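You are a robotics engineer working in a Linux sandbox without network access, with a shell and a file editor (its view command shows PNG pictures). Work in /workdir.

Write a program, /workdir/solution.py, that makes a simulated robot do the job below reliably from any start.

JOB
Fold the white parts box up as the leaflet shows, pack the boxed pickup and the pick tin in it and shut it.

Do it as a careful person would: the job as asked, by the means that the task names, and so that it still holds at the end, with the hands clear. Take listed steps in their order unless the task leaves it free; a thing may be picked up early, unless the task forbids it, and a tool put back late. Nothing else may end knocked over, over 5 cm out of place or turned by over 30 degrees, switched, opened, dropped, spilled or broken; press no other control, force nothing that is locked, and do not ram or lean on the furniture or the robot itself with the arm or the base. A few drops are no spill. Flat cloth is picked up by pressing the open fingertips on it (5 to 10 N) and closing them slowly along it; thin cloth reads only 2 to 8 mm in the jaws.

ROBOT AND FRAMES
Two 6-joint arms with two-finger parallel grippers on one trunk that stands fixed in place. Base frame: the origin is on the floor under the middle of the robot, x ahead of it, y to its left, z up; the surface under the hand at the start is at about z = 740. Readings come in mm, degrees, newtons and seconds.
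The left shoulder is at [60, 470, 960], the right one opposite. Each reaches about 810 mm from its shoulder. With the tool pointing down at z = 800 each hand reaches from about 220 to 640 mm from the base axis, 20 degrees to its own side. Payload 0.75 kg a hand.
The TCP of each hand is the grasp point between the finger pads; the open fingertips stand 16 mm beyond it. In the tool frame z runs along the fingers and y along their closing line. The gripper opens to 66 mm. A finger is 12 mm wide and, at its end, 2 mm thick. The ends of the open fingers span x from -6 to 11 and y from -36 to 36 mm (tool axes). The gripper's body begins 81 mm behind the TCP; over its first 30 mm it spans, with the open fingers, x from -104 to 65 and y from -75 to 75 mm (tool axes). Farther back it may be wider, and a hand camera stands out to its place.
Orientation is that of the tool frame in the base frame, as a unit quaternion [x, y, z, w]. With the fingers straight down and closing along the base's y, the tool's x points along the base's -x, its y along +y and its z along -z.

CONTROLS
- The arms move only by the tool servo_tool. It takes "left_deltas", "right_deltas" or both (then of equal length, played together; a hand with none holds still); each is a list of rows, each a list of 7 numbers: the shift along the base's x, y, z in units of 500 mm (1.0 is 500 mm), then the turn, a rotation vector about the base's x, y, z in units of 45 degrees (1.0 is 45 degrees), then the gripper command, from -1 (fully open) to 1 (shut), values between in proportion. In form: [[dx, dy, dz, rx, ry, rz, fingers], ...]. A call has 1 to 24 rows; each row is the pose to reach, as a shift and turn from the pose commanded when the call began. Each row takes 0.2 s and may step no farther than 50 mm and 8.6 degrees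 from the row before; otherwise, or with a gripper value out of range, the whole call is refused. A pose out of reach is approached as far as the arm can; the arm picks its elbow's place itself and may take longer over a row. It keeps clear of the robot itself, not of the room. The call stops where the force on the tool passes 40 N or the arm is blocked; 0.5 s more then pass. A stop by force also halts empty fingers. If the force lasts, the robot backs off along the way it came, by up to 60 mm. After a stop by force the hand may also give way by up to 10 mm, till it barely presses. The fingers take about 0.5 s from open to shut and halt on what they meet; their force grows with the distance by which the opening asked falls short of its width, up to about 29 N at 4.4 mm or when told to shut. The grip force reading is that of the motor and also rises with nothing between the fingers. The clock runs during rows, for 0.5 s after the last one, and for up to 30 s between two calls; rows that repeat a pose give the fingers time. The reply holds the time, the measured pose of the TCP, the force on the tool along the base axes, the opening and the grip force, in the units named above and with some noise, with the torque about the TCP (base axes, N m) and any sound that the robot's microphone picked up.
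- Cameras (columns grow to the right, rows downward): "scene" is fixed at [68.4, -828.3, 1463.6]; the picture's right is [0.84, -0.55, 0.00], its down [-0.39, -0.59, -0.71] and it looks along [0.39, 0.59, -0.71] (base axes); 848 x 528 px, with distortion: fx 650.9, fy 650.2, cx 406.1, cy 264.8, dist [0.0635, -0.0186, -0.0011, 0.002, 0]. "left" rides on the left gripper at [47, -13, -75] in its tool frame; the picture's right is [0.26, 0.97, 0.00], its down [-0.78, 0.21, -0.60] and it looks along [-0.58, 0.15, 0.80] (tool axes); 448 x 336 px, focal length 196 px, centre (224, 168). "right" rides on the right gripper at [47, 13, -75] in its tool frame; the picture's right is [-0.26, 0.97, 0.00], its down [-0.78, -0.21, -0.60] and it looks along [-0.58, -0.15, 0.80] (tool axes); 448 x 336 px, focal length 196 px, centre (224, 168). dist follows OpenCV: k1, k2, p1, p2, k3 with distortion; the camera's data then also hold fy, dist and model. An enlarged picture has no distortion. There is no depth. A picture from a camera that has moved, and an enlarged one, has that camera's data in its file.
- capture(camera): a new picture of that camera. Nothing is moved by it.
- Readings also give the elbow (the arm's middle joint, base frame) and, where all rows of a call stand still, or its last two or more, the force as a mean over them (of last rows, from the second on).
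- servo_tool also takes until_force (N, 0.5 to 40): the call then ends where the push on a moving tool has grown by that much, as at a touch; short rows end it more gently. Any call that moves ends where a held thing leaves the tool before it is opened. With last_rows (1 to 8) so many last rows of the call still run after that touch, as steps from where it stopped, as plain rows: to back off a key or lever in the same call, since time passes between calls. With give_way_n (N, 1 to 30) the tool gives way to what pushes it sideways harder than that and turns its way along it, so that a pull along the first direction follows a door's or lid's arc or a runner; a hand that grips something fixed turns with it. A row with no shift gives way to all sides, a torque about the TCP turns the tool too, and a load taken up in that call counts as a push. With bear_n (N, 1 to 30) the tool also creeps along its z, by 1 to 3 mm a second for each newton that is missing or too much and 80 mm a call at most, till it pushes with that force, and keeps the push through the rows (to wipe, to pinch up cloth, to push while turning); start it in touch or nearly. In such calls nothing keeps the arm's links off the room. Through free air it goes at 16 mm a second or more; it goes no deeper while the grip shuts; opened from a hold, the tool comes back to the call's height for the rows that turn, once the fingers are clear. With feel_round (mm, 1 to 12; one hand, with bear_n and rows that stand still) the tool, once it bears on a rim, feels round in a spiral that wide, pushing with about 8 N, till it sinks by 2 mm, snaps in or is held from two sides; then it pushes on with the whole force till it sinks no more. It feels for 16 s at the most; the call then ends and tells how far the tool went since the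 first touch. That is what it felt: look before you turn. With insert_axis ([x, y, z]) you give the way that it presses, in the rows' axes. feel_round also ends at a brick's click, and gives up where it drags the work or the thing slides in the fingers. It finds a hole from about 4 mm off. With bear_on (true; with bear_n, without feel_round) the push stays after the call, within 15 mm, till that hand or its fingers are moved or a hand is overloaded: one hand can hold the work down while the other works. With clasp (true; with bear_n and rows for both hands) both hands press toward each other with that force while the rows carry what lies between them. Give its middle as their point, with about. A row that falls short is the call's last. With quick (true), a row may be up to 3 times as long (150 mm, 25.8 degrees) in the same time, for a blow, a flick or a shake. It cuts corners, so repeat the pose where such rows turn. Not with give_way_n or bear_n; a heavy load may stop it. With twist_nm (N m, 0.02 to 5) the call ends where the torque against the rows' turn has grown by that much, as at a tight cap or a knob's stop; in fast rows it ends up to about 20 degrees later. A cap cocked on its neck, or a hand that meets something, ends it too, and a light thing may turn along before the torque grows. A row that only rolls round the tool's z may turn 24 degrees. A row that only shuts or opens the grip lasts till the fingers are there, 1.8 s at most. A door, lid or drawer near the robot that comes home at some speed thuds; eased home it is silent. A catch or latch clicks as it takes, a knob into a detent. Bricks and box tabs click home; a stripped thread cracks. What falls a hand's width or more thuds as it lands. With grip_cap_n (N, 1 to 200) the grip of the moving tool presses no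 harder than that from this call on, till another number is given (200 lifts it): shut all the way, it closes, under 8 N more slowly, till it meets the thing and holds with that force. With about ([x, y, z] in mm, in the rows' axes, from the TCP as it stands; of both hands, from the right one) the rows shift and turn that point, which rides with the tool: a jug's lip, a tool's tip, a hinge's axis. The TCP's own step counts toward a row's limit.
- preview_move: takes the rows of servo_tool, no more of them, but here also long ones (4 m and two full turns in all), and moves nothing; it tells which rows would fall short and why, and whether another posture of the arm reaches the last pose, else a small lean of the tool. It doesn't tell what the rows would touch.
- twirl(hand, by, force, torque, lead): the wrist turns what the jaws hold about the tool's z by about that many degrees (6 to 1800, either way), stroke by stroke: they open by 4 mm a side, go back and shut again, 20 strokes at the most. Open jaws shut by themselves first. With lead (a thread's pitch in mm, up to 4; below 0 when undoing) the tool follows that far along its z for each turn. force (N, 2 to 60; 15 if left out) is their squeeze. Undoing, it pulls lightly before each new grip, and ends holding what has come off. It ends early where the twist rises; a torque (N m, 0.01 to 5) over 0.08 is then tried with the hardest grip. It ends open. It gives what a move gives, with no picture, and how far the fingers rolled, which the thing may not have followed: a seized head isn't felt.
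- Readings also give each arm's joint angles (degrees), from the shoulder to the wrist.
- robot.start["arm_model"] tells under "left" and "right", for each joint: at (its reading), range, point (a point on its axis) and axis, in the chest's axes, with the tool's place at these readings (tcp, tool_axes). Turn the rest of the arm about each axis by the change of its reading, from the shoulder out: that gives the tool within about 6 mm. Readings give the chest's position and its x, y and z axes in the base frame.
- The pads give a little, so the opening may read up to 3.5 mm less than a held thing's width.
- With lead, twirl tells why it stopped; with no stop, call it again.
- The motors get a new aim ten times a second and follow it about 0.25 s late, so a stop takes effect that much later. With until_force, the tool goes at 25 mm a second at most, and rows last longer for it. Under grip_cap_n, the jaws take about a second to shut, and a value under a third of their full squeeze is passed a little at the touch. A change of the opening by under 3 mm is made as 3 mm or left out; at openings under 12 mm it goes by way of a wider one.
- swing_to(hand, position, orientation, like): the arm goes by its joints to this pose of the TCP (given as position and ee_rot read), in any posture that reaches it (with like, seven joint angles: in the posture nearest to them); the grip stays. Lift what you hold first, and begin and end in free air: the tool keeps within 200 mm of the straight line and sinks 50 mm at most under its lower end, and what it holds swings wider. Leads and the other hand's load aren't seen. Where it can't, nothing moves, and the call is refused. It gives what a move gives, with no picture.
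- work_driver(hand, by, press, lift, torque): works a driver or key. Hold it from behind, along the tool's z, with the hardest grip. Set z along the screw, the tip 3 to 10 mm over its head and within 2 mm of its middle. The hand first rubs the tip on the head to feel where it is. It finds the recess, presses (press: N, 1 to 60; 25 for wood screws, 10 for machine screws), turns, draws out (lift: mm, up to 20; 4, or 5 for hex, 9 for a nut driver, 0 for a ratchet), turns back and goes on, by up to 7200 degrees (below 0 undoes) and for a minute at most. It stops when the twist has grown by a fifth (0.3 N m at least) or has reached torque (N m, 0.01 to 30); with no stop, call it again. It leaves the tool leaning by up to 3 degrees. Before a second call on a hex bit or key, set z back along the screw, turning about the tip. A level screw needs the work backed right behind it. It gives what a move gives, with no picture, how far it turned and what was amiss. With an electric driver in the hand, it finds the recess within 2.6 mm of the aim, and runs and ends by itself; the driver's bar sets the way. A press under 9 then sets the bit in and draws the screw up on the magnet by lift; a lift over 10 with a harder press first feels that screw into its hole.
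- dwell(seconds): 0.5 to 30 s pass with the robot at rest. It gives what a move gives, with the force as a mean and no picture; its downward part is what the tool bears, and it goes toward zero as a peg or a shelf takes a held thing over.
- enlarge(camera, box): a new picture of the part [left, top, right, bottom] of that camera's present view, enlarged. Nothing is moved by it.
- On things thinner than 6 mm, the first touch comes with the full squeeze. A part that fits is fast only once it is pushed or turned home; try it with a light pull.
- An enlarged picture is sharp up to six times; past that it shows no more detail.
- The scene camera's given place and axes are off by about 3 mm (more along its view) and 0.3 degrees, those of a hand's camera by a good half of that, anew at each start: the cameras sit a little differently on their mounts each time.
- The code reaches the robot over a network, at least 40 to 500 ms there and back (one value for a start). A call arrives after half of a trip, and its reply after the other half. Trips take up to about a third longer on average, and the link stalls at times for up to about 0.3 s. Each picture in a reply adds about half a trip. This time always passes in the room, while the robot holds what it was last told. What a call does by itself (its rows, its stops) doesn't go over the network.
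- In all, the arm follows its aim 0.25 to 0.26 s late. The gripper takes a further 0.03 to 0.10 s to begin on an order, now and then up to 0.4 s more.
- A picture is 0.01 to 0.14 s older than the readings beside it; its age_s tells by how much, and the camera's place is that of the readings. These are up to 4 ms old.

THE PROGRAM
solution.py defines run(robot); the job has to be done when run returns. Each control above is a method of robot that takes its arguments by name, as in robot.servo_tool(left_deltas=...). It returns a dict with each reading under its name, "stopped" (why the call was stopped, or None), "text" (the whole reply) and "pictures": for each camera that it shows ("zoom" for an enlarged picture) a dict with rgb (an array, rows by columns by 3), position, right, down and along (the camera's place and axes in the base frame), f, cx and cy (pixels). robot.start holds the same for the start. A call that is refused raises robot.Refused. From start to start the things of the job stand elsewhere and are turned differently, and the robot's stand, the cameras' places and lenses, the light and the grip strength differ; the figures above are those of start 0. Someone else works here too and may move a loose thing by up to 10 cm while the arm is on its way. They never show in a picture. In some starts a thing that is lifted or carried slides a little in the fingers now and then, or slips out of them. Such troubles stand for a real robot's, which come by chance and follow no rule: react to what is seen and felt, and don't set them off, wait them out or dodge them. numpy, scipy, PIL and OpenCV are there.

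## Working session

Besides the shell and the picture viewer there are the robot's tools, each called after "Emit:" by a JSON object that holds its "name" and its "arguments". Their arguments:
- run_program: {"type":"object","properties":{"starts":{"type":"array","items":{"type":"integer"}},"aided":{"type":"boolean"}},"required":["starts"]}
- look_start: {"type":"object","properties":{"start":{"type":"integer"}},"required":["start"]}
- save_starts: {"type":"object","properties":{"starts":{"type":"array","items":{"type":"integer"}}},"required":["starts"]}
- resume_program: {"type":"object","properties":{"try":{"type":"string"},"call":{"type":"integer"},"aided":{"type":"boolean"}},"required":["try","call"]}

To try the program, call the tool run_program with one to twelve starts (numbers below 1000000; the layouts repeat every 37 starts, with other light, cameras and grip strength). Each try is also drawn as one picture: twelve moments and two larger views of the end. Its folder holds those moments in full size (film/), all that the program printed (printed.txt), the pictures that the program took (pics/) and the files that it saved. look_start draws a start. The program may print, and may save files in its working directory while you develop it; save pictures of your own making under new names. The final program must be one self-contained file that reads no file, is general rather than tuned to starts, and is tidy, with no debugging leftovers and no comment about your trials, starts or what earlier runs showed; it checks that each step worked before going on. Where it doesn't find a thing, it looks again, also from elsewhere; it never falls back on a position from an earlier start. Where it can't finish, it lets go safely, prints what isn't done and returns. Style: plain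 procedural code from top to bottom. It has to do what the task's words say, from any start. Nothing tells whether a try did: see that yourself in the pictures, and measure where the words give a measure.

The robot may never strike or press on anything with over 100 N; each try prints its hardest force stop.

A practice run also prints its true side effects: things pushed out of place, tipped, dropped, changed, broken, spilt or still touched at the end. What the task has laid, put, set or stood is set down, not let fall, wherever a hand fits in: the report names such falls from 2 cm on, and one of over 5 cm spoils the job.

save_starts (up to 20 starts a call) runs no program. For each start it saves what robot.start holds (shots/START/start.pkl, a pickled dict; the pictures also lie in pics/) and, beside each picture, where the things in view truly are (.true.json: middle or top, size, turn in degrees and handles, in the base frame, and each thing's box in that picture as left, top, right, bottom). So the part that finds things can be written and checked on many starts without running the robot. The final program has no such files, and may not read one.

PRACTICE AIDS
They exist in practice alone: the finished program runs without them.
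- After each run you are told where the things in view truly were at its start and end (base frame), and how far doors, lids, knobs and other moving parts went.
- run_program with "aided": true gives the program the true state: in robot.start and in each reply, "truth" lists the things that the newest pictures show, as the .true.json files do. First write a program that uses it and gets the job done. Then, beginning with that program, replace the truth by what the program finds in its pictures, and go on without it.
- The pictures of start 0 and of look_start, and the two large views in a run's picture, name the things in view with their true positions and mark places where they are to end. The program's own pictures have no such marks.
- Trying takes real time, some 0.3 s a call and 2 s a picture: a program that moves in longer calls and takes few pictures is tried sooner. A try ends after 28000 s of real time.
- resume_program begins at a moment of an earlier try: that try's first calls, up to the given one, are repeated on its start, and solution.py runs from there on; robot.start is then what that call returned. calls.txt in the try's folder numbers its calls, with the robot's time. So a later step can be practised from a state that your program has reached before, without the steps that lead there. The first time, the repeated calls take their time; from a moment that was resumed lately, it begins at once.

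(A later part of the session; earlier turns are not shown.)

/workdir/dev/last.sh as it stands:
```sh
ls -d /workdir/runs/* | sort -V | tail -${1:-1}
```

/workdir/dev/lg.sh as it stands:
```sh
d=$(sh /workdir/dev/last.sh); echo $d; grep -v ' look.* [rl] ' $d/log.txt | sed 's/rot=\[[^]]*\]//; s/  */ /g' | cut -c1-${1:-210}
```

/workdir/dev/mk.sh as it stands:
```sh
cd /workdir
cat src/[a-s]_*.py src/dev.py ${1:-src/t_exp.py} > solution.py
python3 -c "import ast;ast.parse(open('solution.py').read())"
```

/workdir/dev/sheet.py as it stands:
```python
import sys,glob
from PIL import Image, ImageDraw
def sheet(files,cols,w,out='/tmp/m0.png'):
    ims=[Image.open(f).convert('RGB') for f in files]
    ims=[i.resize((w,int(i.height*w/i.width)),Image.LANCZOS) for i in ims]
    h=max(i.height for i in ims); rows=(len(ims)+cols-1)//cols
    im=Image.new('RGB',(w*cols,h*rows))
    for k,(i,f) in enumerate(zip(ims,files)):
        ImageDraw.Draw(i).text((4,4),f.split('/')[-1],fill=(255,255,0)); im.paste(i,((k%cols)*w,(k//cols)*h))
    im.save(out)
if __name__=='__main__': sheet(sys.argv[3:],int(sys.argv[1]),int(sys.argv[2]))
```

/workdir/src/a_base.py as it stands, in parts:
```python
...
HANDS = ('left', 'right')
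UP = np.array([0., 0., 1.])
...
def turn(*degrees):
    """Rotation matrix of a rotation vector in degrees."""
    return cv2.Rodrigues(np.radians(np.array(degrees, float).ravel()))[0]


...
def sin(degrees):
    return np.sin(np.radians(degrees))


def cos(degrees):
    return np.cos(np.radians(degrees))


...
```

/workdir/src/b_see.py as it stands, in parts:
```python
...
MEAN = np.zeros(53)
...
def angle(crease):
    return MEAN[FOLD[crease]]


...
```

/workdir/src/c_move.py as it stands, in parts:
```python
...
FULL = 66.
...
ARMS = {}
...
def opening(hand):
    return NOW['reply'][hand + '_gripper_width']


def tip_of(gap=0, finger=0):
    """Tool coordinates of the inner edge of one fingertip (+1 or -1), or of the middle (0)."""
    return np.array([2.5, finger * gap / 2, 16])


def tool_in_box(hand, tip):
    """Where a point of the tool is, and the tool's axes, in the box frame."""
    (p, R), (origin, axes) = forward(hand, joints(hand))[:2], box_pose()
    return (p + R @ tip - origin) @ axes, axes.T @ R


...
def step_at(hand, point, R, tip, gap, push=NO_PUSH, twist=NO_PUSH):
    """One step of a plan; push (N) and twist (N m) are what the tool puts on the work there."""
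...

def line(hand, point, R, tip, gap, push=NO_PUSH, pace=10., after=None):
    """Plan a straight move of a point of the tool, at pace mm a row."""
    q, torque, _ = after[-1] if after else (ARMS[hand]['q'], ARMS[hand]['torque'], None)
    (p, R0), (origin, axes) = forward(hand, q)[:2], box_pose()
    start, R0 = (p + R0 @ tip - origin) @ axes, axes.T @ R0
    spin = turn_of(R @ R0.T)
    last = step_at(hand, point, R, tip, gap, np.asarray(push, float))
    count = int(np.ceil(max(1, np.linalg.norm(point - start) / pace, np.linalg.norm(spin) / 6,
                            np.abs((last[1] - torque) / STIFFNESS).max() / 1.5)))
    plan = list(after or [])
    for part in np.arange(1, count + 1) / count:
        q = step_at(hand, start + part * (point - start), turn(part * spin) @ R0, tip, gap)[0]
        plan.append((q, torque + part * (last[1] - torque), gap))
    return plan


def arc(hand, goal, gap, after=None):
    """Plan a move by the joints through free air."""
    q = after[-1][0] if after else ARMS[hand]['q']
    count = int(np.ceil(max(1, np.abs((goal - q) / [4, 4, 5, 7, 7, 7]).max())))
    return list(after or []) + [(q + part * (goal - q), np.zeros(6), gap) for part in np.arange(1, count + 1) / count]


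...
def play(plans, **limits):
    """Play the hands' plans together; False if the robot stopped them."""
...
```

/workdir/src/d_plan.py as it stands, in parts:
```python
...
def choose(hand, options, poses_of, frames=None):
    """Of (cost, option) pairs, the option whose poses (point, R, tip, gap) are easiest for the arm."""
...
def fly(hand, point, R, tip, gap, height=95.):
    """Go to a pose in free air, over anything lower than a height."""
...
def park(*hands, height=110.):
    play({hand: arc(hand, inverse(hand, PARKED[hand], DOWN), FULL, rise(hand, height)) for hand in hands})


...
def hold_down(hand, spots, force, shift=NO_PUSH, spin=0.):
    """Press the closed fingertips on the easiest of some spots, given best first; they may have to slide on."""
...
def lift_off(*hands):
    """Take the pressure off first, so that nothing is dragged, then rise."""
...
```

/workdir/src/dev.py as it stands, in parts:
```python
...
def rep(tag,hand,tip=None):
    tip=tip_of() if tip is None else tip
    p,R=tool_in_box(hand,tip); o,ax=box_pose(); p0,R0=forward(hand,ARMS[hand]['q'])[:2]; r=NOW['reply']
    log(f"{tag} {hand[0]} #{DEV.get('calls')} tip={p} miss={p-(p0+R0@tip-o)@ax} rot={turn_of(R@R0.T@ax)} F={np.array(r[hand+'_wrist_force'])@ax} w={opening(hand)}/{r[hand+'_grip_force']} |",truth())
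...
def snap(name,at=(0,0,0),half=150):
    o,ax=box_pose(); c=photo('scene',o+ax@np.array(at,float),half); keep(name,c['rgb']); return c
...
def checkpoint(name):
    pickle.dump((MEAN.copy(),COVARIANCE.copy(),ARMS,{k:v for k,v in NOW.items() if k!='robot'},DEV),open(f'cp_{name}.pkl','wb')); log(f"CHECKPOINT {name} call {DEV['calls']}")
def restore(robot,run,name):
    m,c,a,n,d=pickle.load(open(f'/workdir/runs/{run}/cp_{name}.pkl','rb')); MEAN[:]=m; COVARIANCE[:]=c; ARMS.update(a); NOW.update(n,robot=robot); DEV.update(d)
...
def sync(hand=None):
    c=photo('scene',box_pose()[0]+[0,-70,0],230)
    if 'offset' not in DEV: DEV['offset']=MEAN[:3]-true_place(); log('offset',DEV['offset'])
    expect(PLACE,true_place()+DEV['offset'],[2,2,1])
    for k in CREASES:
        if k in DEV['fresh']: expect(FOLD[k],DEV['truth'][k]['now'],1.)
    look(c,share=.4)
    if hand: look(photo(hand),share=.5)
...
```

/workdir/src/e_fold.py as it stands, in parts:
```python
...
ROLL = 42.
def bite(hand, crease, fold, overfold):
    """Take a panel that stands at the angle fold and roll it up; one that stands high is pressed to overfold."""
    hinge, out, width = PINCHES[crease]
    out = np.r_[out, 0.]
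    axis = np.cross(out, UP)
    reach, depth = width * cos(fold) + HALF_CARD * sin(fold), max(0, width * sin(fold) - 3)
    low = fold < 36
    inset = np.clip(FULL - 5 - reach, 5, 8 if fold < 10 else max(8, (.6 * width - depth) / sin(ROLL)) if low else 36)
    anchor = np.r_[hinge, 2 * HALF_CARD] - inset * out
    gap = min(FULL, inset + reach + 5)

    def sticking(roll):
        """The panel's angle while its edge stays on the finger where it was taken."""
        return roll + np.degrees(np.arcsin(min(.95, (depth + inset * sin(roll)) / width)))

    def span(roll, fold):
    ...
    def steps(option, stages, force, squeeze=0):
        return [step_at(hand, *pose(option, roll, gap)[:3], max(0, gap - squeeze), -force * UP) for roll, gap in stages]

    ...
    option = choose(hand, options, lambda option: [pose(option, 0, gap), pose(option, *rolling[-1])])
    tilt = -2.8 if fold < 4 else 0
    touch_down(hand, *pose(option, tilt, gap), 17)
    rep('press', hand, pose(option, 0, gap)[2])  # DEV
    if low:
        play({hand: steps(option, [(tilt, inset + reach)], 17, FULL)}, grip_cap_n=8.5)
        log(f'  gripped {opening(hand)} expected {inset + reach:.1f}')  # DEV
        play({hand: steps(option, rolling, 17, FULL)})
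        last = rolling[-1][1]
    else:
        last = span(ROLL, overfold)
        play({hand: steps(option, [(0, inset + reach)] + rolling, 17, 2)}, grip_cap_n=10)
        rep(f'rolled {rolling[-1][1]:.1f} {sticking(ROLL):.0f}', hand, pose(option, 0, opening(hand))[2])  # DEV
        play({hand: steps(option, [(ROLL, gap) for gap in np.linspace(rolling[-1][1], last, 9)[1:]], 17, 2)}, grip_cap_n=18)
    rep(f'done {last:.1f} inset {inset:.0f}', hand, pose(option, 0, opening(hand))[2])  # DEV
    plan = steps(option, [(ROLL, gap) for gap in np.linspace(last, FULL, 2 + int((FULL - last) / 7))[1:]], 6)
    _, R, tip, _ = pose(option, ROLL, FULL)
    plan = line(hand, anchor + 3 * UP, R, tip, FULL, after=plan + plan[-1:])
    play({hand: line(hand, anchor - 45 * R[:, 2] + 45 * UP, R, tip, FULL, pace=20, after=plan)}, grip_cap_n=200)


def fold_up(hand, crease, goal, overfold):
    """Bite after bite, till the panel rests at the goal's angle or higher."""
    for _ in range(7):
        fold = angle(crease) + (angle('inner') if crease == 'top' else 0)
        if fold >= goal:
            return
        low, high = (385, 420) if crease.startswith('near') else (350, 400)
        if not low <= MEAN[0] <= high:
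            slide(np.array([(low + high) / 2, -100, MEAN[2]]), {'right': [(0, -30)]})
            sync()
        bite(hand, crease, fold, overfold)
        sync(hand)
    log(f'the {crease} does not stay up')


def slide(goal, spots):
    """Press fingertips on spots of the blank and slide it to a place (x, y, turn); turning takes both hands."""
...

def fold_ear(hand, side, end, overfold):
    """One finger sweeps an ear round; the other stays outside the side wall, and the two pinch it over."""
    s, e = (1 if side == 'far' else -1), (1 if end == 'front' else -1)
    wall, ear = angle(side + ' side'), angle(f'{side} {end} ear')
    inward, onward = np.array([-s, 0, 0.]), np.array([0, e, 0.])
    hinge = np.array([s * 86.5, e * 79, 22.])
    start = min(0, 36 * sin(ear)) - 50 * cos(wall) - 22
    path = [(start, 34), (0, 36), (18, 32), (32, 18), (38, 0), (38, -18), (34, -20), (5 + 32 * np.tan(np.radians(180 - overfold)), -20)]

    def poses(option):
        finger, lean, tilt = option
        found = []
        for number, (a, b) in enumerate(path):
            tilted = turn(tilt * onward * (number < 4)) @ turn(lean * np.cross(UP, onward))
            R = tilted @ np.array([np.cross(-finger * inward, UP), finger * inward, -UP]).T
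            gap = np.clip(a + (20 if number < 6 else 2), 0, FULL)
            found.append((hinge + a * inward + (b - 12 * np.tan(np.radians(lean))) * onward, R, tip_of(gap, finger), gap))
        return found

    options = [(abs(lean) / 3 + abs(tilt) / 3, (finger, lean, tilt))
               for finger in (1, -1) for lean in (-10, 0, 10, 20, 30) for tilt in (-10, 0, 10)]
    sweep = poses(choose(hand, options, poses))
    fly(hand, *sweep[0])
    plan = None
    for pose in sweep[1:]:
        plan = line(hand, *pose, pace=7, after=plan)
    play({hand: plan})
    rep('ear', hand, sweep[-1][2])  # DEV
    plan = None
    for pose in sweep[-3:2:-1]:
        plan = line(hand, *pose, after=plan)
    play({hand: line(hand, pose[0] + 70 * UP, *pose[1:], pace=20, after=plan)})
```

Emit:
{"name": "resume_program", "arguments": {"try": "runs/022_start12", "call": 34, "aided": true}}

```text
start 12: the program crashed; ended at 387 s after 129 calls; force stops 1, the hardest at 40 N; side effects: po box lid is still touched; picture: runs/023_start12/film.png
truly, at the start (base frame, mm): white parts box middle [425.0, -79.0, 741.0], turned -175.0 degrees; boxed pickup middle [501.0, 188.0, 750.0], turned -14.0 degrees; white parts box inside top [425.0, -81.0, 743.0], turned -175.0 degrees; pick tin middle [392.0, 169.0, 749.0], turned -171.0 degrees; white parts box right side middle [313.0, -88.0, 741.0], turned to -0.0 degrees (shut 90.0, open 0.0); white parts box right back ear middle [321.0, -194.0, 741.0], turned to 0.0 degrees (shut 90.0, open 0.0); white parts box back wall middle [433.0, -186.0, 741.0], turned to -0.0 degrees (shut 90.0, open 0.0); white parts box right front ear middle [304.0, 20.0, 741.0], turned to -0.0 degrees (shut 90.0, open 0.0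); white parts box front wall middle [416.0, 28.0, 741.0], turned to -0.0 degrees (shut 90.0, open 0.0); white parts box right lid wing middle [340.0, -299.0, 741.0], turned to 0.0 degrees (shut 90.0, open 0.0); white parts box inner wall middle [412.0, 85.0, 741.0], turned to -0.0 degrees (shut 90.0, open 0.0); white parts box wall top middle [414.0, 57.0, 741.0], turned to -0.0 degrees (shut 90.0, open 0.0); white parts box lid middle [441.0, -287.0, 741.0], turned to 0.0 degrees (shut 90.0, open 0.0); white parts box left side middle [536.0, -70.0, 741.0], turned to 0.0 degrees (shut 90.0, open 0.0); white parts box left back ear middle [545.0, -176.0, 741.0], turned to 0.0 degrees (shut 90.0, open 0.0); green power lead middle [390.0, 421.0, 743.0]
truly, at the end (base frame, mm): white parts box middle [438.0, -85.0, 742.0], turned -175.0 degrees; boxed pickup middle [501.0, 188.0, 750.0], turned -14.0 degrees; white parts box inside top [438.0, -87.0, 743.0], turned -175.0 degrees; pick tin middle [392.0, 169.0, 749.0], turned -171.0 degrees; white parts box back wall middle [447.0, -192.0, 741.0], turned to -0.0 degrees (shut 90.0, open 0.0); white parts box lid middle [456.0, -294.0, 741.0], turned to 0.0 degrees (shut 90.0, open 0.0); white parts box left back ear middle [537.0, -184.0, 767.0], turned to 1.3 degrees (shut 90.0, open 0.0); white parts box right back ear middle [358.0, -199.0, 767.0], turned to 2.0 degrees (shut 90.0, open 0.0); white parts box left lid wing middle [557.0, -288.0, 742.0], turned to 0.2 degrees (shut 90.0, open 0.0); white parts box right lid wing middle [354.0, -305.0, 742.0], turned to 0.3 degrees (shut 90.0, open 0.0); white parts box lid flap middle [464.0, -391.0, 742.0], turned to 0.2 degrees (shut 90.0, open 0.0); white parts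 box left side middle [529.0, -78.0, 767.0], turned to 79.9 degrees (shut 90.0, open 0.0); white parts box right side middle [348.0, -93.0, 767.0], turned to 82.2 degrees (shut 90.0, open 0.0); green power lead middle [390.0, 421.0, 743.0]; white parts box front wall middle [429.0, 22.0, 742.0], turned to 0.2 degrees (shut 90.0, open 0.0); white parts box left front ear middle [520.0, 30.0, 767.0], turned to -1.2 degrees (shut 90.0, open 0.0)
truly, parts that move: white parts box right side turns from 90 (shut) to 0 (open) degrees: -0 at the start, -0 to 146.9 on the way, 82.2 at the end; white parts box right back ear turns from 90 (shut) to 0 (open) degrees: 0 at the start, -22.5 to 2 on the way, 2 at the end; white parts box back wall turns from 90 (shut) to 0 (open) degrees: -0 at the start, -0.4 to 0.2 on the way, -0 at the end; white parts box right front ear turns from 90 (shut) to 0 (open) degrees: -0 at the start, -22.4 to 0.2 on the way, -6.6 at the end; white parts box front wall turns from 90 (shut) to 0 (open) degrees: -0 at the start, -0 to 0.5 on the way, 0.2 at the end; white parts box right lid wing turns from 90 (shut) to 0 (open) degrees: 0 at the start, 0 to 0.3 on the way, 0.3 at the end; white parts box inner wall turns from 90 (shut) to 0 (open) degrees: -0 at the start, -0.1 to -0 on the way, -0.1 at the end; white parts box wall top turns from 90 (shut) to 0 (open) degrees: -0 at the start, -0 to 0.4 on the way, 0.4 at the end
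Traceback (most recent call last):
  File "solution.py", line 885, in run
    for side in ('far','near'): fold_ear('left',side,'front',143); sync()
                                ~~~~~~~~^^^^^^^^^^^^^^^^^^^^^^^^^
  File "solution.py", line 797, in fold_ear
    sweep = poses(choose(hand, options, poses))
                  ~~~~~~^^^^^^^^^^^^^^^^^^^^^^
  File "solution.py", line 595, in choose
    raise Failed(f'the {hand} hand has no room for its work')
<run_path>.Failed: the left hand has no room for its work
```

```bash
cd /workdir; sh dev/lg.sh
```

```text
/workdir/runs/023_start12
 choose right margin 13 cost 0.0 #3
press r #37 tip=[ 80.9 -16.5 2.7] miss=[ 2.4 -1.5 -0.3] F=[-6.2 -3.4 18. ] w=66.0/0.4 | box=394,-97,741,2 t0
 gripped 57.1 expected 59.7
done 55.5 inset 8 r #39 tip=[ 83.5 -15.5 5. ] miss=[ -9.5 -0.5 -11. ] F=[-1. 0.9 8.5] w=16.7/0.1 | Sf=7 box=397,-97,741,0 t0
 look14 s 405/406 Sf=7 box=394.9,-99.3,0.9 || Sf=7 box=392,-96,742,1 t0
 choose right margin 14 cost 0.0 #3
press r #45 tip=[ 78.5 -14.9 2.1] miss=[-0. 0.1 -0.9] F=[-1. 0.2 17.6] w=66.0/0.8 | Sf=7 box=392,-96,741,1 t0
 gripped 59.2 expected 59.5
done 55.2 inset 8 r #47 tip=[ 77. -13. 3.9] miss=[-2.1 2. 0.4] F=[ 6. 5.3 16.4] w=53.7/5.2 | Sf=54 box=391,-95,741,0 t0
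 look16 s 388/394 Sf=23 box=384.8,-101.1,0.1 || Sf=23 box=382,-98,741,0 t0
 choose right margin 21 cost 0.0 #3
press r #53 tip=[ 73.6 -15.5 1.9] miss=[-0.1 -0.5 -1.1] F=[-2.3 -0.9 17.3] w=65.6/0.0 | Sf=23 box=382,-98,741,0 t0
 gripped 58.5 expected 61.0
done 53.2 inset 13 r #55 tip=[ 74.8 -12.9 4.3] miss=[-1. 2.1 -0.5] F=[ 5.7 3.2 15.6] w=47.9/5.9 | Sf=75 box=381,-98,741,0 t0
 STOP stopped in row 2 (right hand): the force on the tool passed its limit at 40 N (the readings are from after the stop); the commanded pose is now the measured one
 look18 s 383/387 Sf=35 box=373.9,-103.8,0.5 || Sf=35 box=371,-100,741,0 t0
 choose right margin 24 cost 0.0 #3
press r #61 tip=[ 78.8 -16.3 1.9] miss=[ 0.3 -1.3 -1.1] F=[-2.3 -1.8 17.3] w=56.8/0.3 | Sf=35 box=369,-101,741,1 t0
 gripped 46.2 expected 51.4
done 45.7 inset 8 r #63 tip=[ 81.6 -12.4 4.3] miss=[ 0. 2.6 -1.5] F=[ 3.9 2.3 15.8] w=37.4/5.0 | Sf=82 box=370,-101,741,1 t0
 look20 s 370/388 Sf=39 box=366.0,-104.5,1.1 || Sf=40 box=363,-101,741,1 t0
 choose right margin 25 cost 0.0 #3
press r #69 tip=[ 66.9 -15.4 2. ] miss=[ 0.5 -0.4 -1. ] F=[-0.4 0.1 19.7] w=66.0/0.0 | Sf=40 box=363,-101,741,1 t0
rolled 42.4 99 r #70 tip=[ 66.5 -13.1 4. ] miss=[-1.2 1.9 -0.2] F=[-1.5 -2.4 21.5] w=38.8/0.1 | Sf=100 box=364,-101,741,1 t0
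done 8.2 inset 20 r #71 tip=[ 70.9 -13.3 5.1] miss=[4.9 1.7 2.5] F=[ 5.3 0.6 22.5] w=9.2/9.3 | Sf=137 Eff=-2 Ebf=-2 box=364,-101,741,1 t0
 look22 s 353/386 Sf=70 Ebf=-1 box=362.1,-104.6,1.2 || Sf=71 Eff=-1 Ebf=-1 box=359,-101,741,1 t0
 choose right margin 25 cost 0.0 #3
press r #77 tip=[ 50.9 -15.4 2.3] miss=[ 0.4 -0.4 -0.7] F=[-1.3 0.5 21.3] w=60.5/1.7 | Sf=71 Eff=-1 Ebf=-1 box=359,-101,741,1 t0
rolled 42.3 114 r #78 tip=[ 50.3 -13.1 4.1] miss=[-1.3 1.9 0.1] F=[-2.1 -2.4 24.1] w=39.4/0.1 | Sf=116 Eff=-1 Ebf=-1 box=360,-101,741,1 t0
done 16.0 inset 36 r #79 tip=[ 55.6 -13.2 6.6] miss=[5.5 1.8 3.9] F=[ 2.7 -0.4 23.6] w=17.0/8.0 | Sf=142 Eff=-10 Ebf=-10 box=360,-101,741,1 t0
 look24 s 361/395 Sf=76 Eff=-1 Ebf=-1 box=359.1,-104.9,1.3 || Sf=78 Eff=-1 Ebf=-1 box=356,-101,741,1 t0
 choose right margin 25 cost 0.0 #3
press r #85 tip=[ 51.2 -16.1 2.3] miss=[ 0.7 -1.1 -0.7] F=[-0.3 -0.3 20.3] w=55.4/0.7 | Sf=78 Eff=-1 Ebf=-1 box=356,-101,741,1 t0
rolled 42.3 114 r #86 tip=[ 50.4 -13.8 4.2] miss=[-1.3 1.2 0.1] F=[-2.7 -4.9 23.5] w=39.1/0.0 | Sf=116 Eff=-1 Ebf=-1 box=357,-101,741,1 t0
done 16.0 inset 36 r #87 tip=[ 55.6 -13.6 6.7] miss=[5.6 1.4 4.2] F=[ 3.7 -1.6 21.9] w=17.3/8.3 | Sf=142 Eff=-10 Ebf=-10 box=357,-101,741,1 t0
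 look26 s 354/399 Sf=79 Wf=-1 box=357.7,-103.8,1.5 || Sf=80 Eff=-1 Ebf=-1 box=355,-100,741,2 t0
the far side does not stay up
 choose right margin 23 cost 3.2 #30
 look28 s 427/470 Sf=79 box=402.0,-103.6,-0.1 || Sf=80 Eff=-1 Ebf=-1 box=399,-100,742,0 t0
 choose right margin 25 cost 0.0 #3
press r #101 tip=[-79.5 -17.2 3.1] miss=[-1. -2.2 0.1] F=[ 2.3 1.7 17.8] w=65.6/2.1 | Sf=80 Ebf=-1 box=399,-100,741,0 t0
 gripped 57.8 expected 59.7
done 55.5 inset 8 r #103 tip=[-78. -16.7 3.7] miss=[ 1.3 -1.7 0. ] F=[-10.1 -6.5 23.3] w=53.4/6.6 | Sf=80 Sn=48 Eff=-1 Ebf=-1 box=400,-98,741,1 t0
 look29 s 391/434 Sf=78 Sn=18 box=415.8,-100.7,0.1 || Sf=79 Sn=18 Eff=-1 Ebf=-1 box=413,-97,742,0 t0
 choose right margin 23 cost 0.0 #3
press r #109 tip=[-73.9 -14.2 3.9] miss=[1.3 0.8 0.9] F=[ 3.2 1.9 16.1] w=66.0/0.0 | Sf=79 Sn=18 Ebf=-1 box=413,-97,741,0 t0
 gripped 60.9 expected 61.0
done 54.5 inset 11 r #111 tip=[-73.9 -15.4 4.6] miss=[ 2. -0.4 0.9] F=[-10.1 -5.9 23.8] w=52.4/8.0 | Sf=79 Sn=69 Eff=-1 Ebf=-1 box=412,-97,741,0 t0
 look31 s 380/434 Sf=78 Sn=31 box=432.2,-100.5,0.1 || Sf=79 Sn=31 Eff=-1 Ebf=-1 box=429,-97,742,0 t0
 choose right margin 25 cost 3.2 #18
 look33 s 375/430 Sf=78 Sn=30 box=404.0,-101.4,0.7 || Sf=79 Sn=31 Eff=-1 Ebf=-1 box=401,-98,741,1 t0
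 choose right margin 25 cost 0.0 #3
press r #123 tip=[-74.8 -15.4 3.9] miss=[ 0.5 -0.4 0.9] F=[ 2.6 2. 18.5] w=61.5/1.5 | Sf=79 Sn=31 Ebf=-1 box=401,-98,741,1 t0
 gripped 54.4 expected 56.3
done 48.6 inset 11 r #125 tip=[-75.5 -16.6 4.6] miss=[ 4.1 -1.6 -2.2] F=[-4.7 -2.1 16.9] w=37.1/1.2 | Sf=79 Sn=93 Eff=-1 Ebf=-1 box=400,-98,741,1 t0
 look34 s 359/418 Sf=78 Sn=49 box=410.4,-99.0,0.4 || Sf=79 Sn=50 Eff=-1 Ebf=-1 box=407,-95,741,0 t0
 choose right margin 23 cost 3.3 #2
press r #131 tip=[-60.7 -15.6 3.4] miss=[ 0. -0.6 0.4] F=[ 2.9 5.6 16.2] w=66.0/0.1 | Sf=79 Sn=50 Eff=-1 Ebf=-1 box=406,-97,741,1 t0
rolled 34.7 114 r #132 tip=[-61.2 -17.8 3.9] miss=[ 1.1 -2.8 -0.5] F=[-8.7 -3.7 23.1] w=30.3/0.0 | Sf=79 Sn=116 Eff=-1 Ebf=-1 box=405,-97,741,1 t0
done 11.0 inset 26 r #133 tip=[-61.2 -16.7 5.2] miss=[-1.2 -1.7 2.9] F=[-10.2 -5.5 27.4] w=12.9/11.9 | Sf=79 Sn=145 Eff=-1 Efn=-18 Ebf=-1 Ebn=-19 box=407,-96,741,1 t0
 look36 s 346/420 Sf=78 Sn=78 Efn=-3 Ebn=-3 Wf=-1 box=417.4,-99.5,0.6 || Sf=79 Sn=78 Eff=-1 Efn=-3 Ebf=-1 Ebn=-3 box=414,-96,741,1 t0
 choose right margin 19 cost 3.3 #2
press r #139 tip=[-50.3 -15.8 3.4] miss=[ 0.2 -0.8 0.4] F=[ 4.4 3.9 16. ] w=54.4/2.1 | Sf=79 Sn=78 Eff=-1 Efn=-3 Ebf=-1 Ebn=-3 box=414,-96,741,1 t0
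rolled 42.3 114 r #140 tip=[-50.1 -17.1 4. ] miss=[ 2.1 -2.1 -0.5] F=[-5.7 0.1 21.3] w=37.7/0.2 | Sf=79 Sn=118 Eff=-1 Efn=-3 Ebf=-1 Ebn=-3 box=413,-97,741,1 t0
done 16.0 inset 36 r #141 tip=[-50.9 -16.3 4.7] miss=[-1.3 -1.3 2.6] F=[-12.1 -5.7 26.5] w=18.4/11.3 | Sf=79 Sn=147 Eff=-1 Efn=-22 Ebf=-1 Ebn=-22 box=415,-96,741,1 t0
 look38 s 337/393 Sf=78 Sn=81 Efn=-7 Ebn=-7 Wf=-1 box=426.2,-99.8,0.5 || Sf=79 Sn=82 Eff=-1 Efn=-7 Ebn=-7 box=423,-96,741,0 t0
 look40 s 418/467 Sf=78 Sn=81 Efn=-7 Ebn=-7 Wf=-1 box=426.1,-99.8,0.5 || Ebn=-7 box=423,-96,741,0 t0
CHECKPOINT sides call 146
 choose left margin 25 cost 2.0 #6
 choose right margin 25 cost 3.3 #5
ear r #151 tip=[ 68.4 -70.4 24.8] miss=[ 11. -11.4 2.8] F=[-2.8 -5. 2.6] w=30.6/0.1 | Sf=125 Sn=82 Eff=-1 Efn=-7 Ebn=-7 box=419,-94,741,-1 t0
 look41 s 277/426 Sf=79 Sn=81 Eff=-1 Efn=-7 Ebf=1 Ebn=-7 box=415.5,-98.4,-3.3 || Sf=80 Sn=82 Eff=-1 Efn=-7 Ebf=1 Ebn=-7 box=413,-95,742,-3 t0
 choose right margin 25 cost 0.0 #4
ear r #156 tip=[-56.9 -61.8 22.3] miss=[ 0.5 -2.8 0.3] F=[ 2.2 3. -0.1] w=30.9/0.1 | Sf=80 Sn=105 Eff=-1 Efn=-7 Ebf=1 Ebn=1 box=438,-85,741,5 t0
 look42 s 232/288 Sf=79 Sn=82 Eff=-1 Efn=-7 Ebf=1 Ebn=2 box=441.6,-88.2,4.8 || Sf=80 Sn=82 Eff=-1 Efn=-7 Ebf=1 Ebn=2 box=439,-85,742,5 t0
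 choose right margin 24 cost 3.2 #30
 choose left margin -0 cost 10.0 #13
```

```bash
cd /workdir; python3 - <<'EOF'
p='src/e_fold.py'; s=open(p).read()
s=s.replace("8 if fold < 10 else max(8, (.6 * width - depth) / sin(ROLL)) if low else 36)","8 if fold < 10 else 36)")
s=s.replace("        last = rolling[-1][1]\n","")
s=s.replace("rep(f'done {last:.1f} inset","rep(f'done inset")
a=s.index("    plan = steps(option, [(ROLL, gap) for gap in np.linspace(last, FULL"); b=s.index("def fold_up")
s=s[:a]+'''    gap = min(FULL, opening(hand) + 2)
    anchor, R = tool_in_box(hand, pose(option, 0, gap)[2])
    plan = [step_at(hand, anchor, R, pose(option, 0, gap)[2], gap, -5 * UP)
            for gap in np.linspace(gap, FULL, 2 + int((FULL - gap) / 7))[1:]]
    tip = pose(option, 0, FULL)[2]
    plan = line(hand, anchor + 3 * UP, R, tip, FULL, after=plan + plan[-1:])
    play({hand: line(hand, anchor - 45 * R[:, 2] + 45 * UP, R, tip, FULL, pace=20, after=plan)})


'''+s[b:]
a=s.index("def fold_ear")
s=s[:a]+'''def fold_ear(hand, side, end, overfold):
    """The outer finger sweeps an ear in. The inner one takes over and pinches it toward the side wall."""
    s, e = (1 if side == 'far' else -1), (1 if end == 'front' else -1)
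    inward, onward = np.array([-s, 0, 0.]), np.array([0, e, 0.])
    clear = -50 * cos(angle(side + ' side')) - 9
    pinch = 2 + 30 * np.tan(np.radians(180 - overfold))
    path = [  # the outer and the inner finger's way in from the wall, their way on past the crease, their height
        (clear - 14, 10, 48, 9), (0, 30, 48, 9), (22, 50, 42, 9), (36, 62, 26, 10), (42, 68, 9, 12), (20, 46, 9, 14),
        (clear, 42, 9, 14), (clear, 40, -10, 14), (-4, 38, -24, 14), (-1, pinch, -24, 14)]

    def poses(option):
        finger, lean, tilt = option
        R = turn(tilt * onward) @ turn(lean * np.cross(UP, onward)) @ np.array(
            [np.cross(finger * inward, UP), -finger * inward, -UP]).T
        return [(np.array([s * 86.5, e * 79, z]) + outer * inward + on * onward, R, tip_of(inner - outer, finger),
                 min(FULL, inner - outer)) for outer, inner, on, z in path]

    options = [(abs(lean - 20) / 2 + abs(tilt), (finger, lean, tilt))
               for finger in (1, -1) for lean in (12, 20, 28) for tilt in (-5, 0, 5)]
    sweep = poses(choose(hand, options, poses))
    fly(hand, *sweep[0])
    for pose in sweep[1:]:
        play({hand: through(hand, [pose])}, grip_cap_n=15); rep('ear', hand, pose[2]); snap('ear', sweep[0][0], 70)
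    plan = through(hand, sweep[-2:-5:-1])
    play({hand: line(hand, sweep[-4][0] + 70 * UP, *sweep[-4][1:], pace=20, after=plan)})
'''
open(p,'w').write(s)
p='src/c_move.py'; s=open(p).read()
s=s.replace('''def arc(hand''','''def through(hand, poses, pace=7.):
    """Plan a move through poses (point, R, tip, gap), with the opening changing evenly on the way."""
    plan, before = [], ARMS[hand]['gap']
    for point, R, tip, gap in poses:
        done = len(plan)
        plan = line(hand, point, R, tip, gap, pace=pace, after=plan, least=abs(gap - before) / pace)
        gaps = np.linspace(before, gap, len(plan) - done + 1)[1:]
        plan[done:], before = [(q, torque, gap) for (q, torque, _), gap in zip(plan[done:], gaps)], gap
    return plan


def arc(hand''')
s=s.replace("pace=10., after=None):","pace=10., after=None, least=1):").replace("max(1, np.linalg.norm(point - start) / pace,","max(1, least, np.linalg.norm(point - start) / pace,")
open(p,'w').write(s)
EOF
cat > src/t_exp.py <<'EOF'
def run(robot):
    restore(robot,'023_start12','sides')
    slide(np.array([375,-90,MEAN[2]]),{'right':[(0,-30)]}); park('right'); sync(); checkpoint('sides')
    hold_down('left',[(0,110),(0,165)],15)
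    for side in ('far','near'): fold_ear('right',side,'back',143); sync()
    lift_off('left'); park('left'); hold_down('right',[(0,-150),(0,-210)],15)
    for side in ('far','near'): fold_ear('left',side,'front',143); sync()
    lift_off('right'); park(*HANDS); sync(); checkpoint('ears')
EOF
sh dev/mk.sh
```

```text
(no output)
```

Emit:
{"name": "resume_program", "arguments": {"try": "runs/023_start12", "call": 146, "aided": true}}

```text
start 12: the program ran to its end; ended at 508 s after 103 calls; force stops 1, the hardest at 40 N; side effects: none; picture: runs/024_start12/film.png
truly, at the start (base frame, mm): white parts box middle [425.0, -79.0, 741.0], turned -175.0 degrees; boxed pickup middle [501.0, 188.0, 750.0], turned -14.0 degrees; white parts box inside top [425.0, -81.0, 743.0], turned -175.0 degrees; pick tin middle [392.0, 169.0, 749.0], turned -171.0 degrees; white parts box right side middle [313.0, -88.0, 741.0], turned to -0.0 degrees (shut 90.0, open 0.0); white parts box right back ear middle [321.0, -194.0, 741.0], turned to 0.0 degrees (shut 90.0, open 0.0); white parts box back wall middle [433.0, -186.0, 741.0], turned to -0.0 degrees (shut 90.0, open 0.0); white parts box right front ear middle [304.0, 20.0, 741.0], turned to -0.0 degrees (shut 90.0, open 0.0); white parts box front wall middle [416.0, 28.0, 741.0], turned to -0.0 degrees (shut 90.0, open 0.0); white parts box right lid wing middle [340.0, -299.0, 741.0], turned to 0.0 degrees (shut 90.0, open 0.0); white parts box inner wall middle [412.0, 85.0, 741.0], turned to -0.0 degrees (shut 90.0, open 0.0); white parts box wall top middle [414.0, 57.0, 741.0], turned to -0.0 degrees (shut 90.0, open 0.0); white parts box lid middle [441.0, -287.0, 741.0], turned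 to 0.0 degrees (shut 90.0, open 0.0); white parts box left side middle [536.0, -70.0, 741.0], turned to 0.0 degrees (shut 90.0, open 0.0); white parts box left back ear middle [545.0, -176.0, 741.0], turned to 0.0 degrees (shut 90.0, open 0.0); green power lead middle [390.0, 421.0, 743.0]
truly, at the end (base frame, mm): white parts box middle [377.0, -90.0, 742.0], turned -174.0 degrees; boxed pickup middle [501.0, 188.0, 750.0], turned -14.0 degrees; white parts box inside top [377.0, -92.0, 743.0], turned -174.0 degrees; pick tin middle [392.0, 169.0, 749.0], turned -171.0 degrees; green power lead middle [390.0, 421.0, 743.0]; bush nut middle [341.0, -555.0, 753.0], turned -90.0 degrees; white parts box lid flap middle [407.0, -395.0, 742.0], turned to 0.4 degrees (shut 90.0, open 0.0); bush nut middle [341.0, -597.0, 753.0], turned -90.0 degrees; white parts box right lid wing middle [296.0, -312.0, 742.0], turned to 0.3 degrees (shut 90.0, open 0.0); bush nut middle [341.0, -639.0, 753.0], turned -90.0 degrees; green power plug middle [483.0, 388.0, 745.0], turned -90.0 degrees; white parts box lid middle [397.0, -298.0, 741.0], turned to 0.0 degrees (shut 90.0, open 0.0); green power plug middle [483.0, 452.0, 745.0], turned -90.0 degrees; red jack plug middle [473.0, 527.0, 747.0], turned -90.0 degrees; peg board middle [324.0, -660.0, 749.0], turned -90.0 degrees; white parts box right back ear middle [313.0, -197.0, 770.0], turned to 40.5 degrees (shut 90.0, open 0.0)
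truly, parts that move: white parts box right side turns from 90 (shut) to 0 (open) degrees: -0 at the start, -0 to 146.9 on the way, 77.4 at the end; white parts box right back ear turns from 90 (shut) to 0 (open) degrees: 0 at the start, -22.5 to 78 on the way, 40.5 at the end; white parts box back wall turns from 90 (shut) to 0 (open) degrees: -0 at the start, -0.5 to 0.2 on the way, -0 at the end; white parts box right front ear turns from 90 (shut) to 0 (open) degrees: -0 at the start, -22.4 to 84 on the way, 44.6 at the end; white parts box front wall turns from 90 (shut) to 0 (open) degrees: -0 at the start, -0.1 to 0.5 on the way, 0 at the end; white parts box right lid wing turns from 90 (shut) to 0 (open) degrees: 0 at the start, 0 to 0.3 on the way, 0.3 at the end; white parts box inner wall turns from 90 (shut) to 0 (open) degrees: -0 at the start, -0.1 to -0 on the way, -0 at the end; white parts box wall top turns from 90 (shut) to 0 (open) degrees: -0 at the start, -0 to 0.5 on the way, 0.3 at the end
```

```bash
cd /workdir; sh dev/lg.sh
```

```text
/workdir/runs/024_start12
 choose right margin 25 cost 3.3 #29
 look41 s 444/503 Sf=78 Sn=81 Efn=-7 Ebn=-7 Wf=-2 box=377.6,-91.1,1.5 || Ebn=-7 box=375,-88,741,2 t0
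CHECKPOINT sides call 153
 choose left margin 25 cost 2.0 #6
 choose right margin 25 cost 0.0 #4
ear r #158 tip=[ 88.8 -126.6 10.8] miss=[2.3 0.4 1.8] F=[ 2.7 1.7 -2.4] w=30.3/0.5 | Sf=79 Sn=82 Eff=-1 Efn=-7 Ebf=4 Ebn=-7 box=374,-87,742,2 t0
ear r #160 tip=[ 69.5 -121.7 10.5] miss=[ 5. -0.7 1.5] F=[ 5. 1.2 -3. ] w=27.5/0.7 | Sf=82 Sn=82 Eff=-1 Efn=-7 Ebf=26 Ebn=-7 box=374,-86,742,2 t0
ear r #162 tip=[ 54.7 -105.9 10.9] miss=[ 4.2 -0.9 0.9] F=[ 5.1 1. -3. ] w=27.5/0.2 | Sf=82 Sn=82 Efn=-7 Ebf=57 Ebn=-7 box=374,-86,742,2 t0
ear r #164 tip=[ 47.3 -88.4 13.8] miss=[ 2.8 -0.4 1.8] F=[-0.4 -1.7 -0.4] w=27.2/0.0 | Sf=79 Sn=82 Efn=-7 Ebf=86 Ebn=-7 box=374,-86,742,2 t0
ear r #166 tip=[ 61.1 -84.5 13.1] miss=[-5.4 3.5 -0.9] F=[-7.1 -1.7 3.1] w=27.9/1.6 | Sf=78 Sn=82 Efn=-7 Ebf=87 Ebn=-7 box=378,-85,742,3 t0
ear r #168 tip=[106. -88.3 14.2] miss=[-0.1 -0.3 0.2] F=[-3.5 -1.8 2. ] w=62.2/0.0 | Sf=77 Sn=82 Efn=-7 Ebf=47 Ebn=-7 box=379,-84,742,4 t0
ear r #170 tip=[106.7 -69.6 14.4] miss=[ 0.6 -0.6 0.4] F=[-3.5 -1.1 2. ] w=59.2/0.0 | Sf=77 Sn=82 Efn=-7 Ebf=47 Ebn=-7 box=379,-84,742,4 t0
ear r #172 tip=[ 94.8 -56.7 14.9] miss=[ 4.3 -1.7 0.9] F=[-2.6 -2.3 1.1] w=44.2/0.2 | Sf=86 Sn=82 Efn=-7 Ebf=47 Ebn=-7 box=379,-84,742,4 t0
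ear r #174 tip=[ 91.1 -57.7 15.2] miss=[ 3.6 -2.7 1.2] F=[-2.4 -2.2 1. ] w=26.9/0.2 | Sf=92 Sn=82 Efn=-7 Ebf=46 Ebn=-7 box=378,-84,742,3 t0
 look51 s 306/386 Sf=79 Sn=81 Efn=-7 Ebf=47 Ebn=-7 box=380.5,-87.3,3.2 || Sf=80 Sn=82 Efn=-7 Ebf=46 Ebn=-7 box=378,-84,742,3 t0
 choose right margin 18 cost 5.0 #3
ear r #180 tip=[ -90.3 -125. 8.8] miss=[-3.8 2. -0.2] F=[-3.7 0. 2.7] w=29.6/0.2 | Sf=80 Sn=83 Efn=-7 Ebf=46 Ebn=4 box=379,-84,742,4 t0
ear r #182 tip=[ -69.5 -122.1 8.1] miss=[-5. -1.1 -0.9] F=[-7. -2.6 5.8] w=29.2/0.0 | Sf=80 Sn=90 Efn=-7 Ebf=46 Ebn=15 box=383,-82,742,6 t0
ear r #184 tip=[ -49.3 -109.5 8.8] miss=[ 1.2 -4.5 -1.2] F=[-2.8 -2.8 1.2] w=26.5/0.4 | Sf=80 Sn=89 Efn=-7 Ebf=46 Ebn=50 box=384,-81,742,6 t0
ear r #186 tip=[-42.9 -93.1 11.3] miss=[ 1.6 -5.1 -0.7] F=[-3.4 -2.7 1.3] w=26.5/0.3 | Sf=80 Sn=85 Efn=-7 Ebf=46 Ebn=78 box=384,-81,742,6 t0
ear r #188 tip=[-55.7 -94.7 16.7] miss=[10.8 -6.7 2.7] F=[ 6.5 -0.2 -1.5] w=26.9/1.6 | Sf=80 Sn=76 Efn=-7 Ebf=46 Ebn=76 box=381,-82,741,4 t0
ear r #190 tip=[-101.5 -89.6 14.3] miss=[ 1.9 -1.6 0.3] F=[ 3. 2. -3.4] w=59.2/0.1 | Sf=80 Sn=70 Efn=-7 Ebf=46 Ebn=41 box=378,-82,742,3 t0
ear r #192 tip=[-98.8 -80.5 12.8] miss=[ 4.6 -11.5 -1.2] F=[ -5.1 -11.3 6.7] w=56.8/1.9 | Sf=80 Sn=77 Efn=-7 Ebf=46 Ebn=41 box=378,-82,741,3 t0
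ear r #194 tip=[-88.2 -71. 12.3] miss=[ 2.3 -16. -1.7] F=[ -9.9 -18. 11.9] w=42.8/3.8 | Sf=80 Sn=88 Efn=-7 Ebf=46 Ebn=41 box=381,-75,741,1 t0
ear r #196 tip=[-86.7 -55.2 13.3] miss=[ 0.8 -0.2 -0.7] F=[ 2.4 1.6 -3.9] w=26.5/0.5 | Sf=80 Sn=90 Efn=-7 Ebf=46 Ebn=41 box=383,-74,742,1 t0
 look61 s 278/381 Sf=79 Sn=82 Efn=-7 Ebf=47 Ebn=41 box=385.3,-77.8,1.4 || Sf=80 Sn=82 Efn=-7 Ebf=46 Ebn=41 box=383,-74,742,1 t0
 choose right margin 18 cost 3.2 #30
 choose left margin 20 cost 4.0 #16
ear l #206 tip=[ 88.7 126. 11.1] miss=[ 2.2 -1. 2.1] F=[ 4.7 -3.1 -2.9] w=29.9/0.0 | Sf=80 Eff=5 Ebf=46 Ebn=41 box=382,-75,742,1 t0
ear l #208 tip=[ 70.5 123.7 12.4] miss=[6. 2.7 3.4] F=[ 4.4 -2.7 -2.1] w=27.2/0.9 | Sf=81 Eff=27 Efn=-7 Ebf=46 Ebn=41 box=382,-75,742,1 t0
ear l #210 tip=[ 56.4 106.7 15.4] miss=[5.9 1.7 5.4] F=[-0.9 2.8 0.7] w=27.2/0.1 | Sf=80 Eff=56 Efn=-7 Ebf=46 Ebn=41 box=382,-75,742,1 t0
ear l #212 tip=[48.4 90.6 12.6] miss=[3.9 2.6 0.6] F=[-3.9 5. 0.7] w=27.2/0.1 | Sf=81 Eff=81 Efn=-7 Ebf=46 Ebn=41 box=382,-75,742,1 t0
ear l #214 tip=[61.6 85.3 12.7] miss=[-4.9 -2.7 -1.3] F=[-7.3 5.9 1.9] w=27.5/1.5 | Sf=81 Eff=82 Efn=-7 Ebf=46 Ebn=41 box=385,-76,741,0 t0
ear l #216 tip=[106.7 88.1 14.4] miss=[1.7 0.1 0.4] F=[-3.8 4.2 2.1] w=60.5/0.0 | Sf=78 Eff=44 Ebf=46 Ebn=41 box=387,-76,742,-1 t0
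ear l #218 tip=[106.1 68.8 15.6] miss=[ 1.1 -0.2 1.6] F=[-4.3 3.8 1.1] w=57.5/0.1 | Sf=78 Eff=44 Ebf=46 Ebn=41 box=387,-76,742,-1 t0
ear l #220 tip=[97. 58. 15.1] miss=[6.5 3. 1.1] F=[-3.4 5.2 1.5] w=42.2/0.2 | Sf=87 Eff=44 Ebf=46 Ebn=41 box=387,-77,742,-1 t0
ear l #222 tip=[93.8 57.2 14.7] miss=[6.3 2.2 0.7] F=[-2.6 2.9 0.2] w=25.2/0.5 | Sf=90 Eff=44 Ebf=46 Ebn=41 box=385,-77,742,0 t0
 look71 s 344/425 Sf=79 Sn=81 Eff=44 Efn=-7 Ebf=47 Ebn=41 box=388.2,-80.0,-0.1 || Sf=80 Eff=44 Ebf=46 Ebn=41 box=385,-77,742,0 t0
 choose left margin 25 cost 4.0 #1
ear l #227 tip=[-87.5 126.8 6.7] miss=[-1. -0.2 -2.3] F=[-3.1 3.9 1.6] w=29.6/0.1 | Sn=83 Eff=44 Efn=2 Ebf=46 Ebn=41 box=385,-77,742,0 t0
ear l #229 tip=[-66.1 120. 6.7] miss=[-1.6 -1. -2.3] F=[-3.8 4.3 0.9] w=29.6/1.0 | Sn=84 Eff=44 Efn=30 Ebf=46 Ebn=41 box=385,-77,741,0 t0
ear l #231 tip=[-49.7 106.3 6.8] miss=[ 0.8 1.3 -3.2] F=[-2.8 4.7 1.1] w=26.9/1.1 | Sn=84 Eff=44 Efn=60 Ebf=46 Ebn=41 box=385,-77,741,0 t0
ear l #233 tip=[-44.2 89.6 8.7] miss=[ 0.3 1.6 -3.3] F=[-3. 4.9 1.2] w=26.9/0.9 | Sn=82 Eff=44 Efn=84 Ebf=46 Ebn=41 box=385,-77,742,0 t0
ear l #235 tip=[-57.1 92.4 13.5] miss=[ 9.4 4.4 -0.5] F=[ 4.3 -3.4 -1.8] w=26.9/0.5 | Sn=73 Eff=44 Efn=79 Ebf=46 Ebn=41 box=385,-77,742,0 t0
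ear l #237 tip=[-98.2 90. 11.8] miss=[ 4.7 2. -2.2] F=[ 1.7 -1.2 -2.2] w=57.8/0.0 | Sn=61 Eff=44 Efn=61 Ebf=46 Ebn=41 box=385,-77,741,0 t0
ear l #239 tip=[-92.2 80.9 10.7] miss=[10.7 11.9 -3.3] F=[-4.5 15.2 6.5] w=55.8/1.8 | Sn=78 Eff=44 Efn=73 Ebf=46 Ebn=41 box=383,-79,741,1 t0
ear l #241 tip=[-85.9 69. 6. ] miss=[ 4.6 14. -8. ] F=[-8.2 17.3 6.1] w=48.6/13.1 | Sn=84 Eff=44 Efn=76 Ebf=46 Ebn=41 box=381,-89,741,4 t0
ear l #243 tip=[-78.7 69.2 6. ] miss=[ 8.8 14.2 -8. ] F=[ 1.9 4.4 -2.4] w=40.8/12.6 | Sn=85 Eff=44 Efn=73 Ebf=46 Ebn=41 box=379,-90,742,5 t0
 look81 s 322/421 Sf=79 Sn=76 Eff=44 Efn=45 Ebf=47 Ebn=41 box=379.7,-93.7,5.6 || Sn=77 Eff=44 Efn=45 Ebf=46 Ebn=40 box=377,-90,742,6 t0
 look82 s 429/504 Sf=79 Sn=76 Eff=44 Efn=45 Ebf=47 Ebn=41 box=379.6,-93.5,5.6 || Ebn=40 box=377,-90,742,6 t0
CHECKPOINT ears call 249
```

```bash
cd /workdir; d=$(sh dev/last.sh); python3 dev/sheet.py 3 530 $d/s04[2-9]*.png $d/s050*.png
```

```text
(no output)
```

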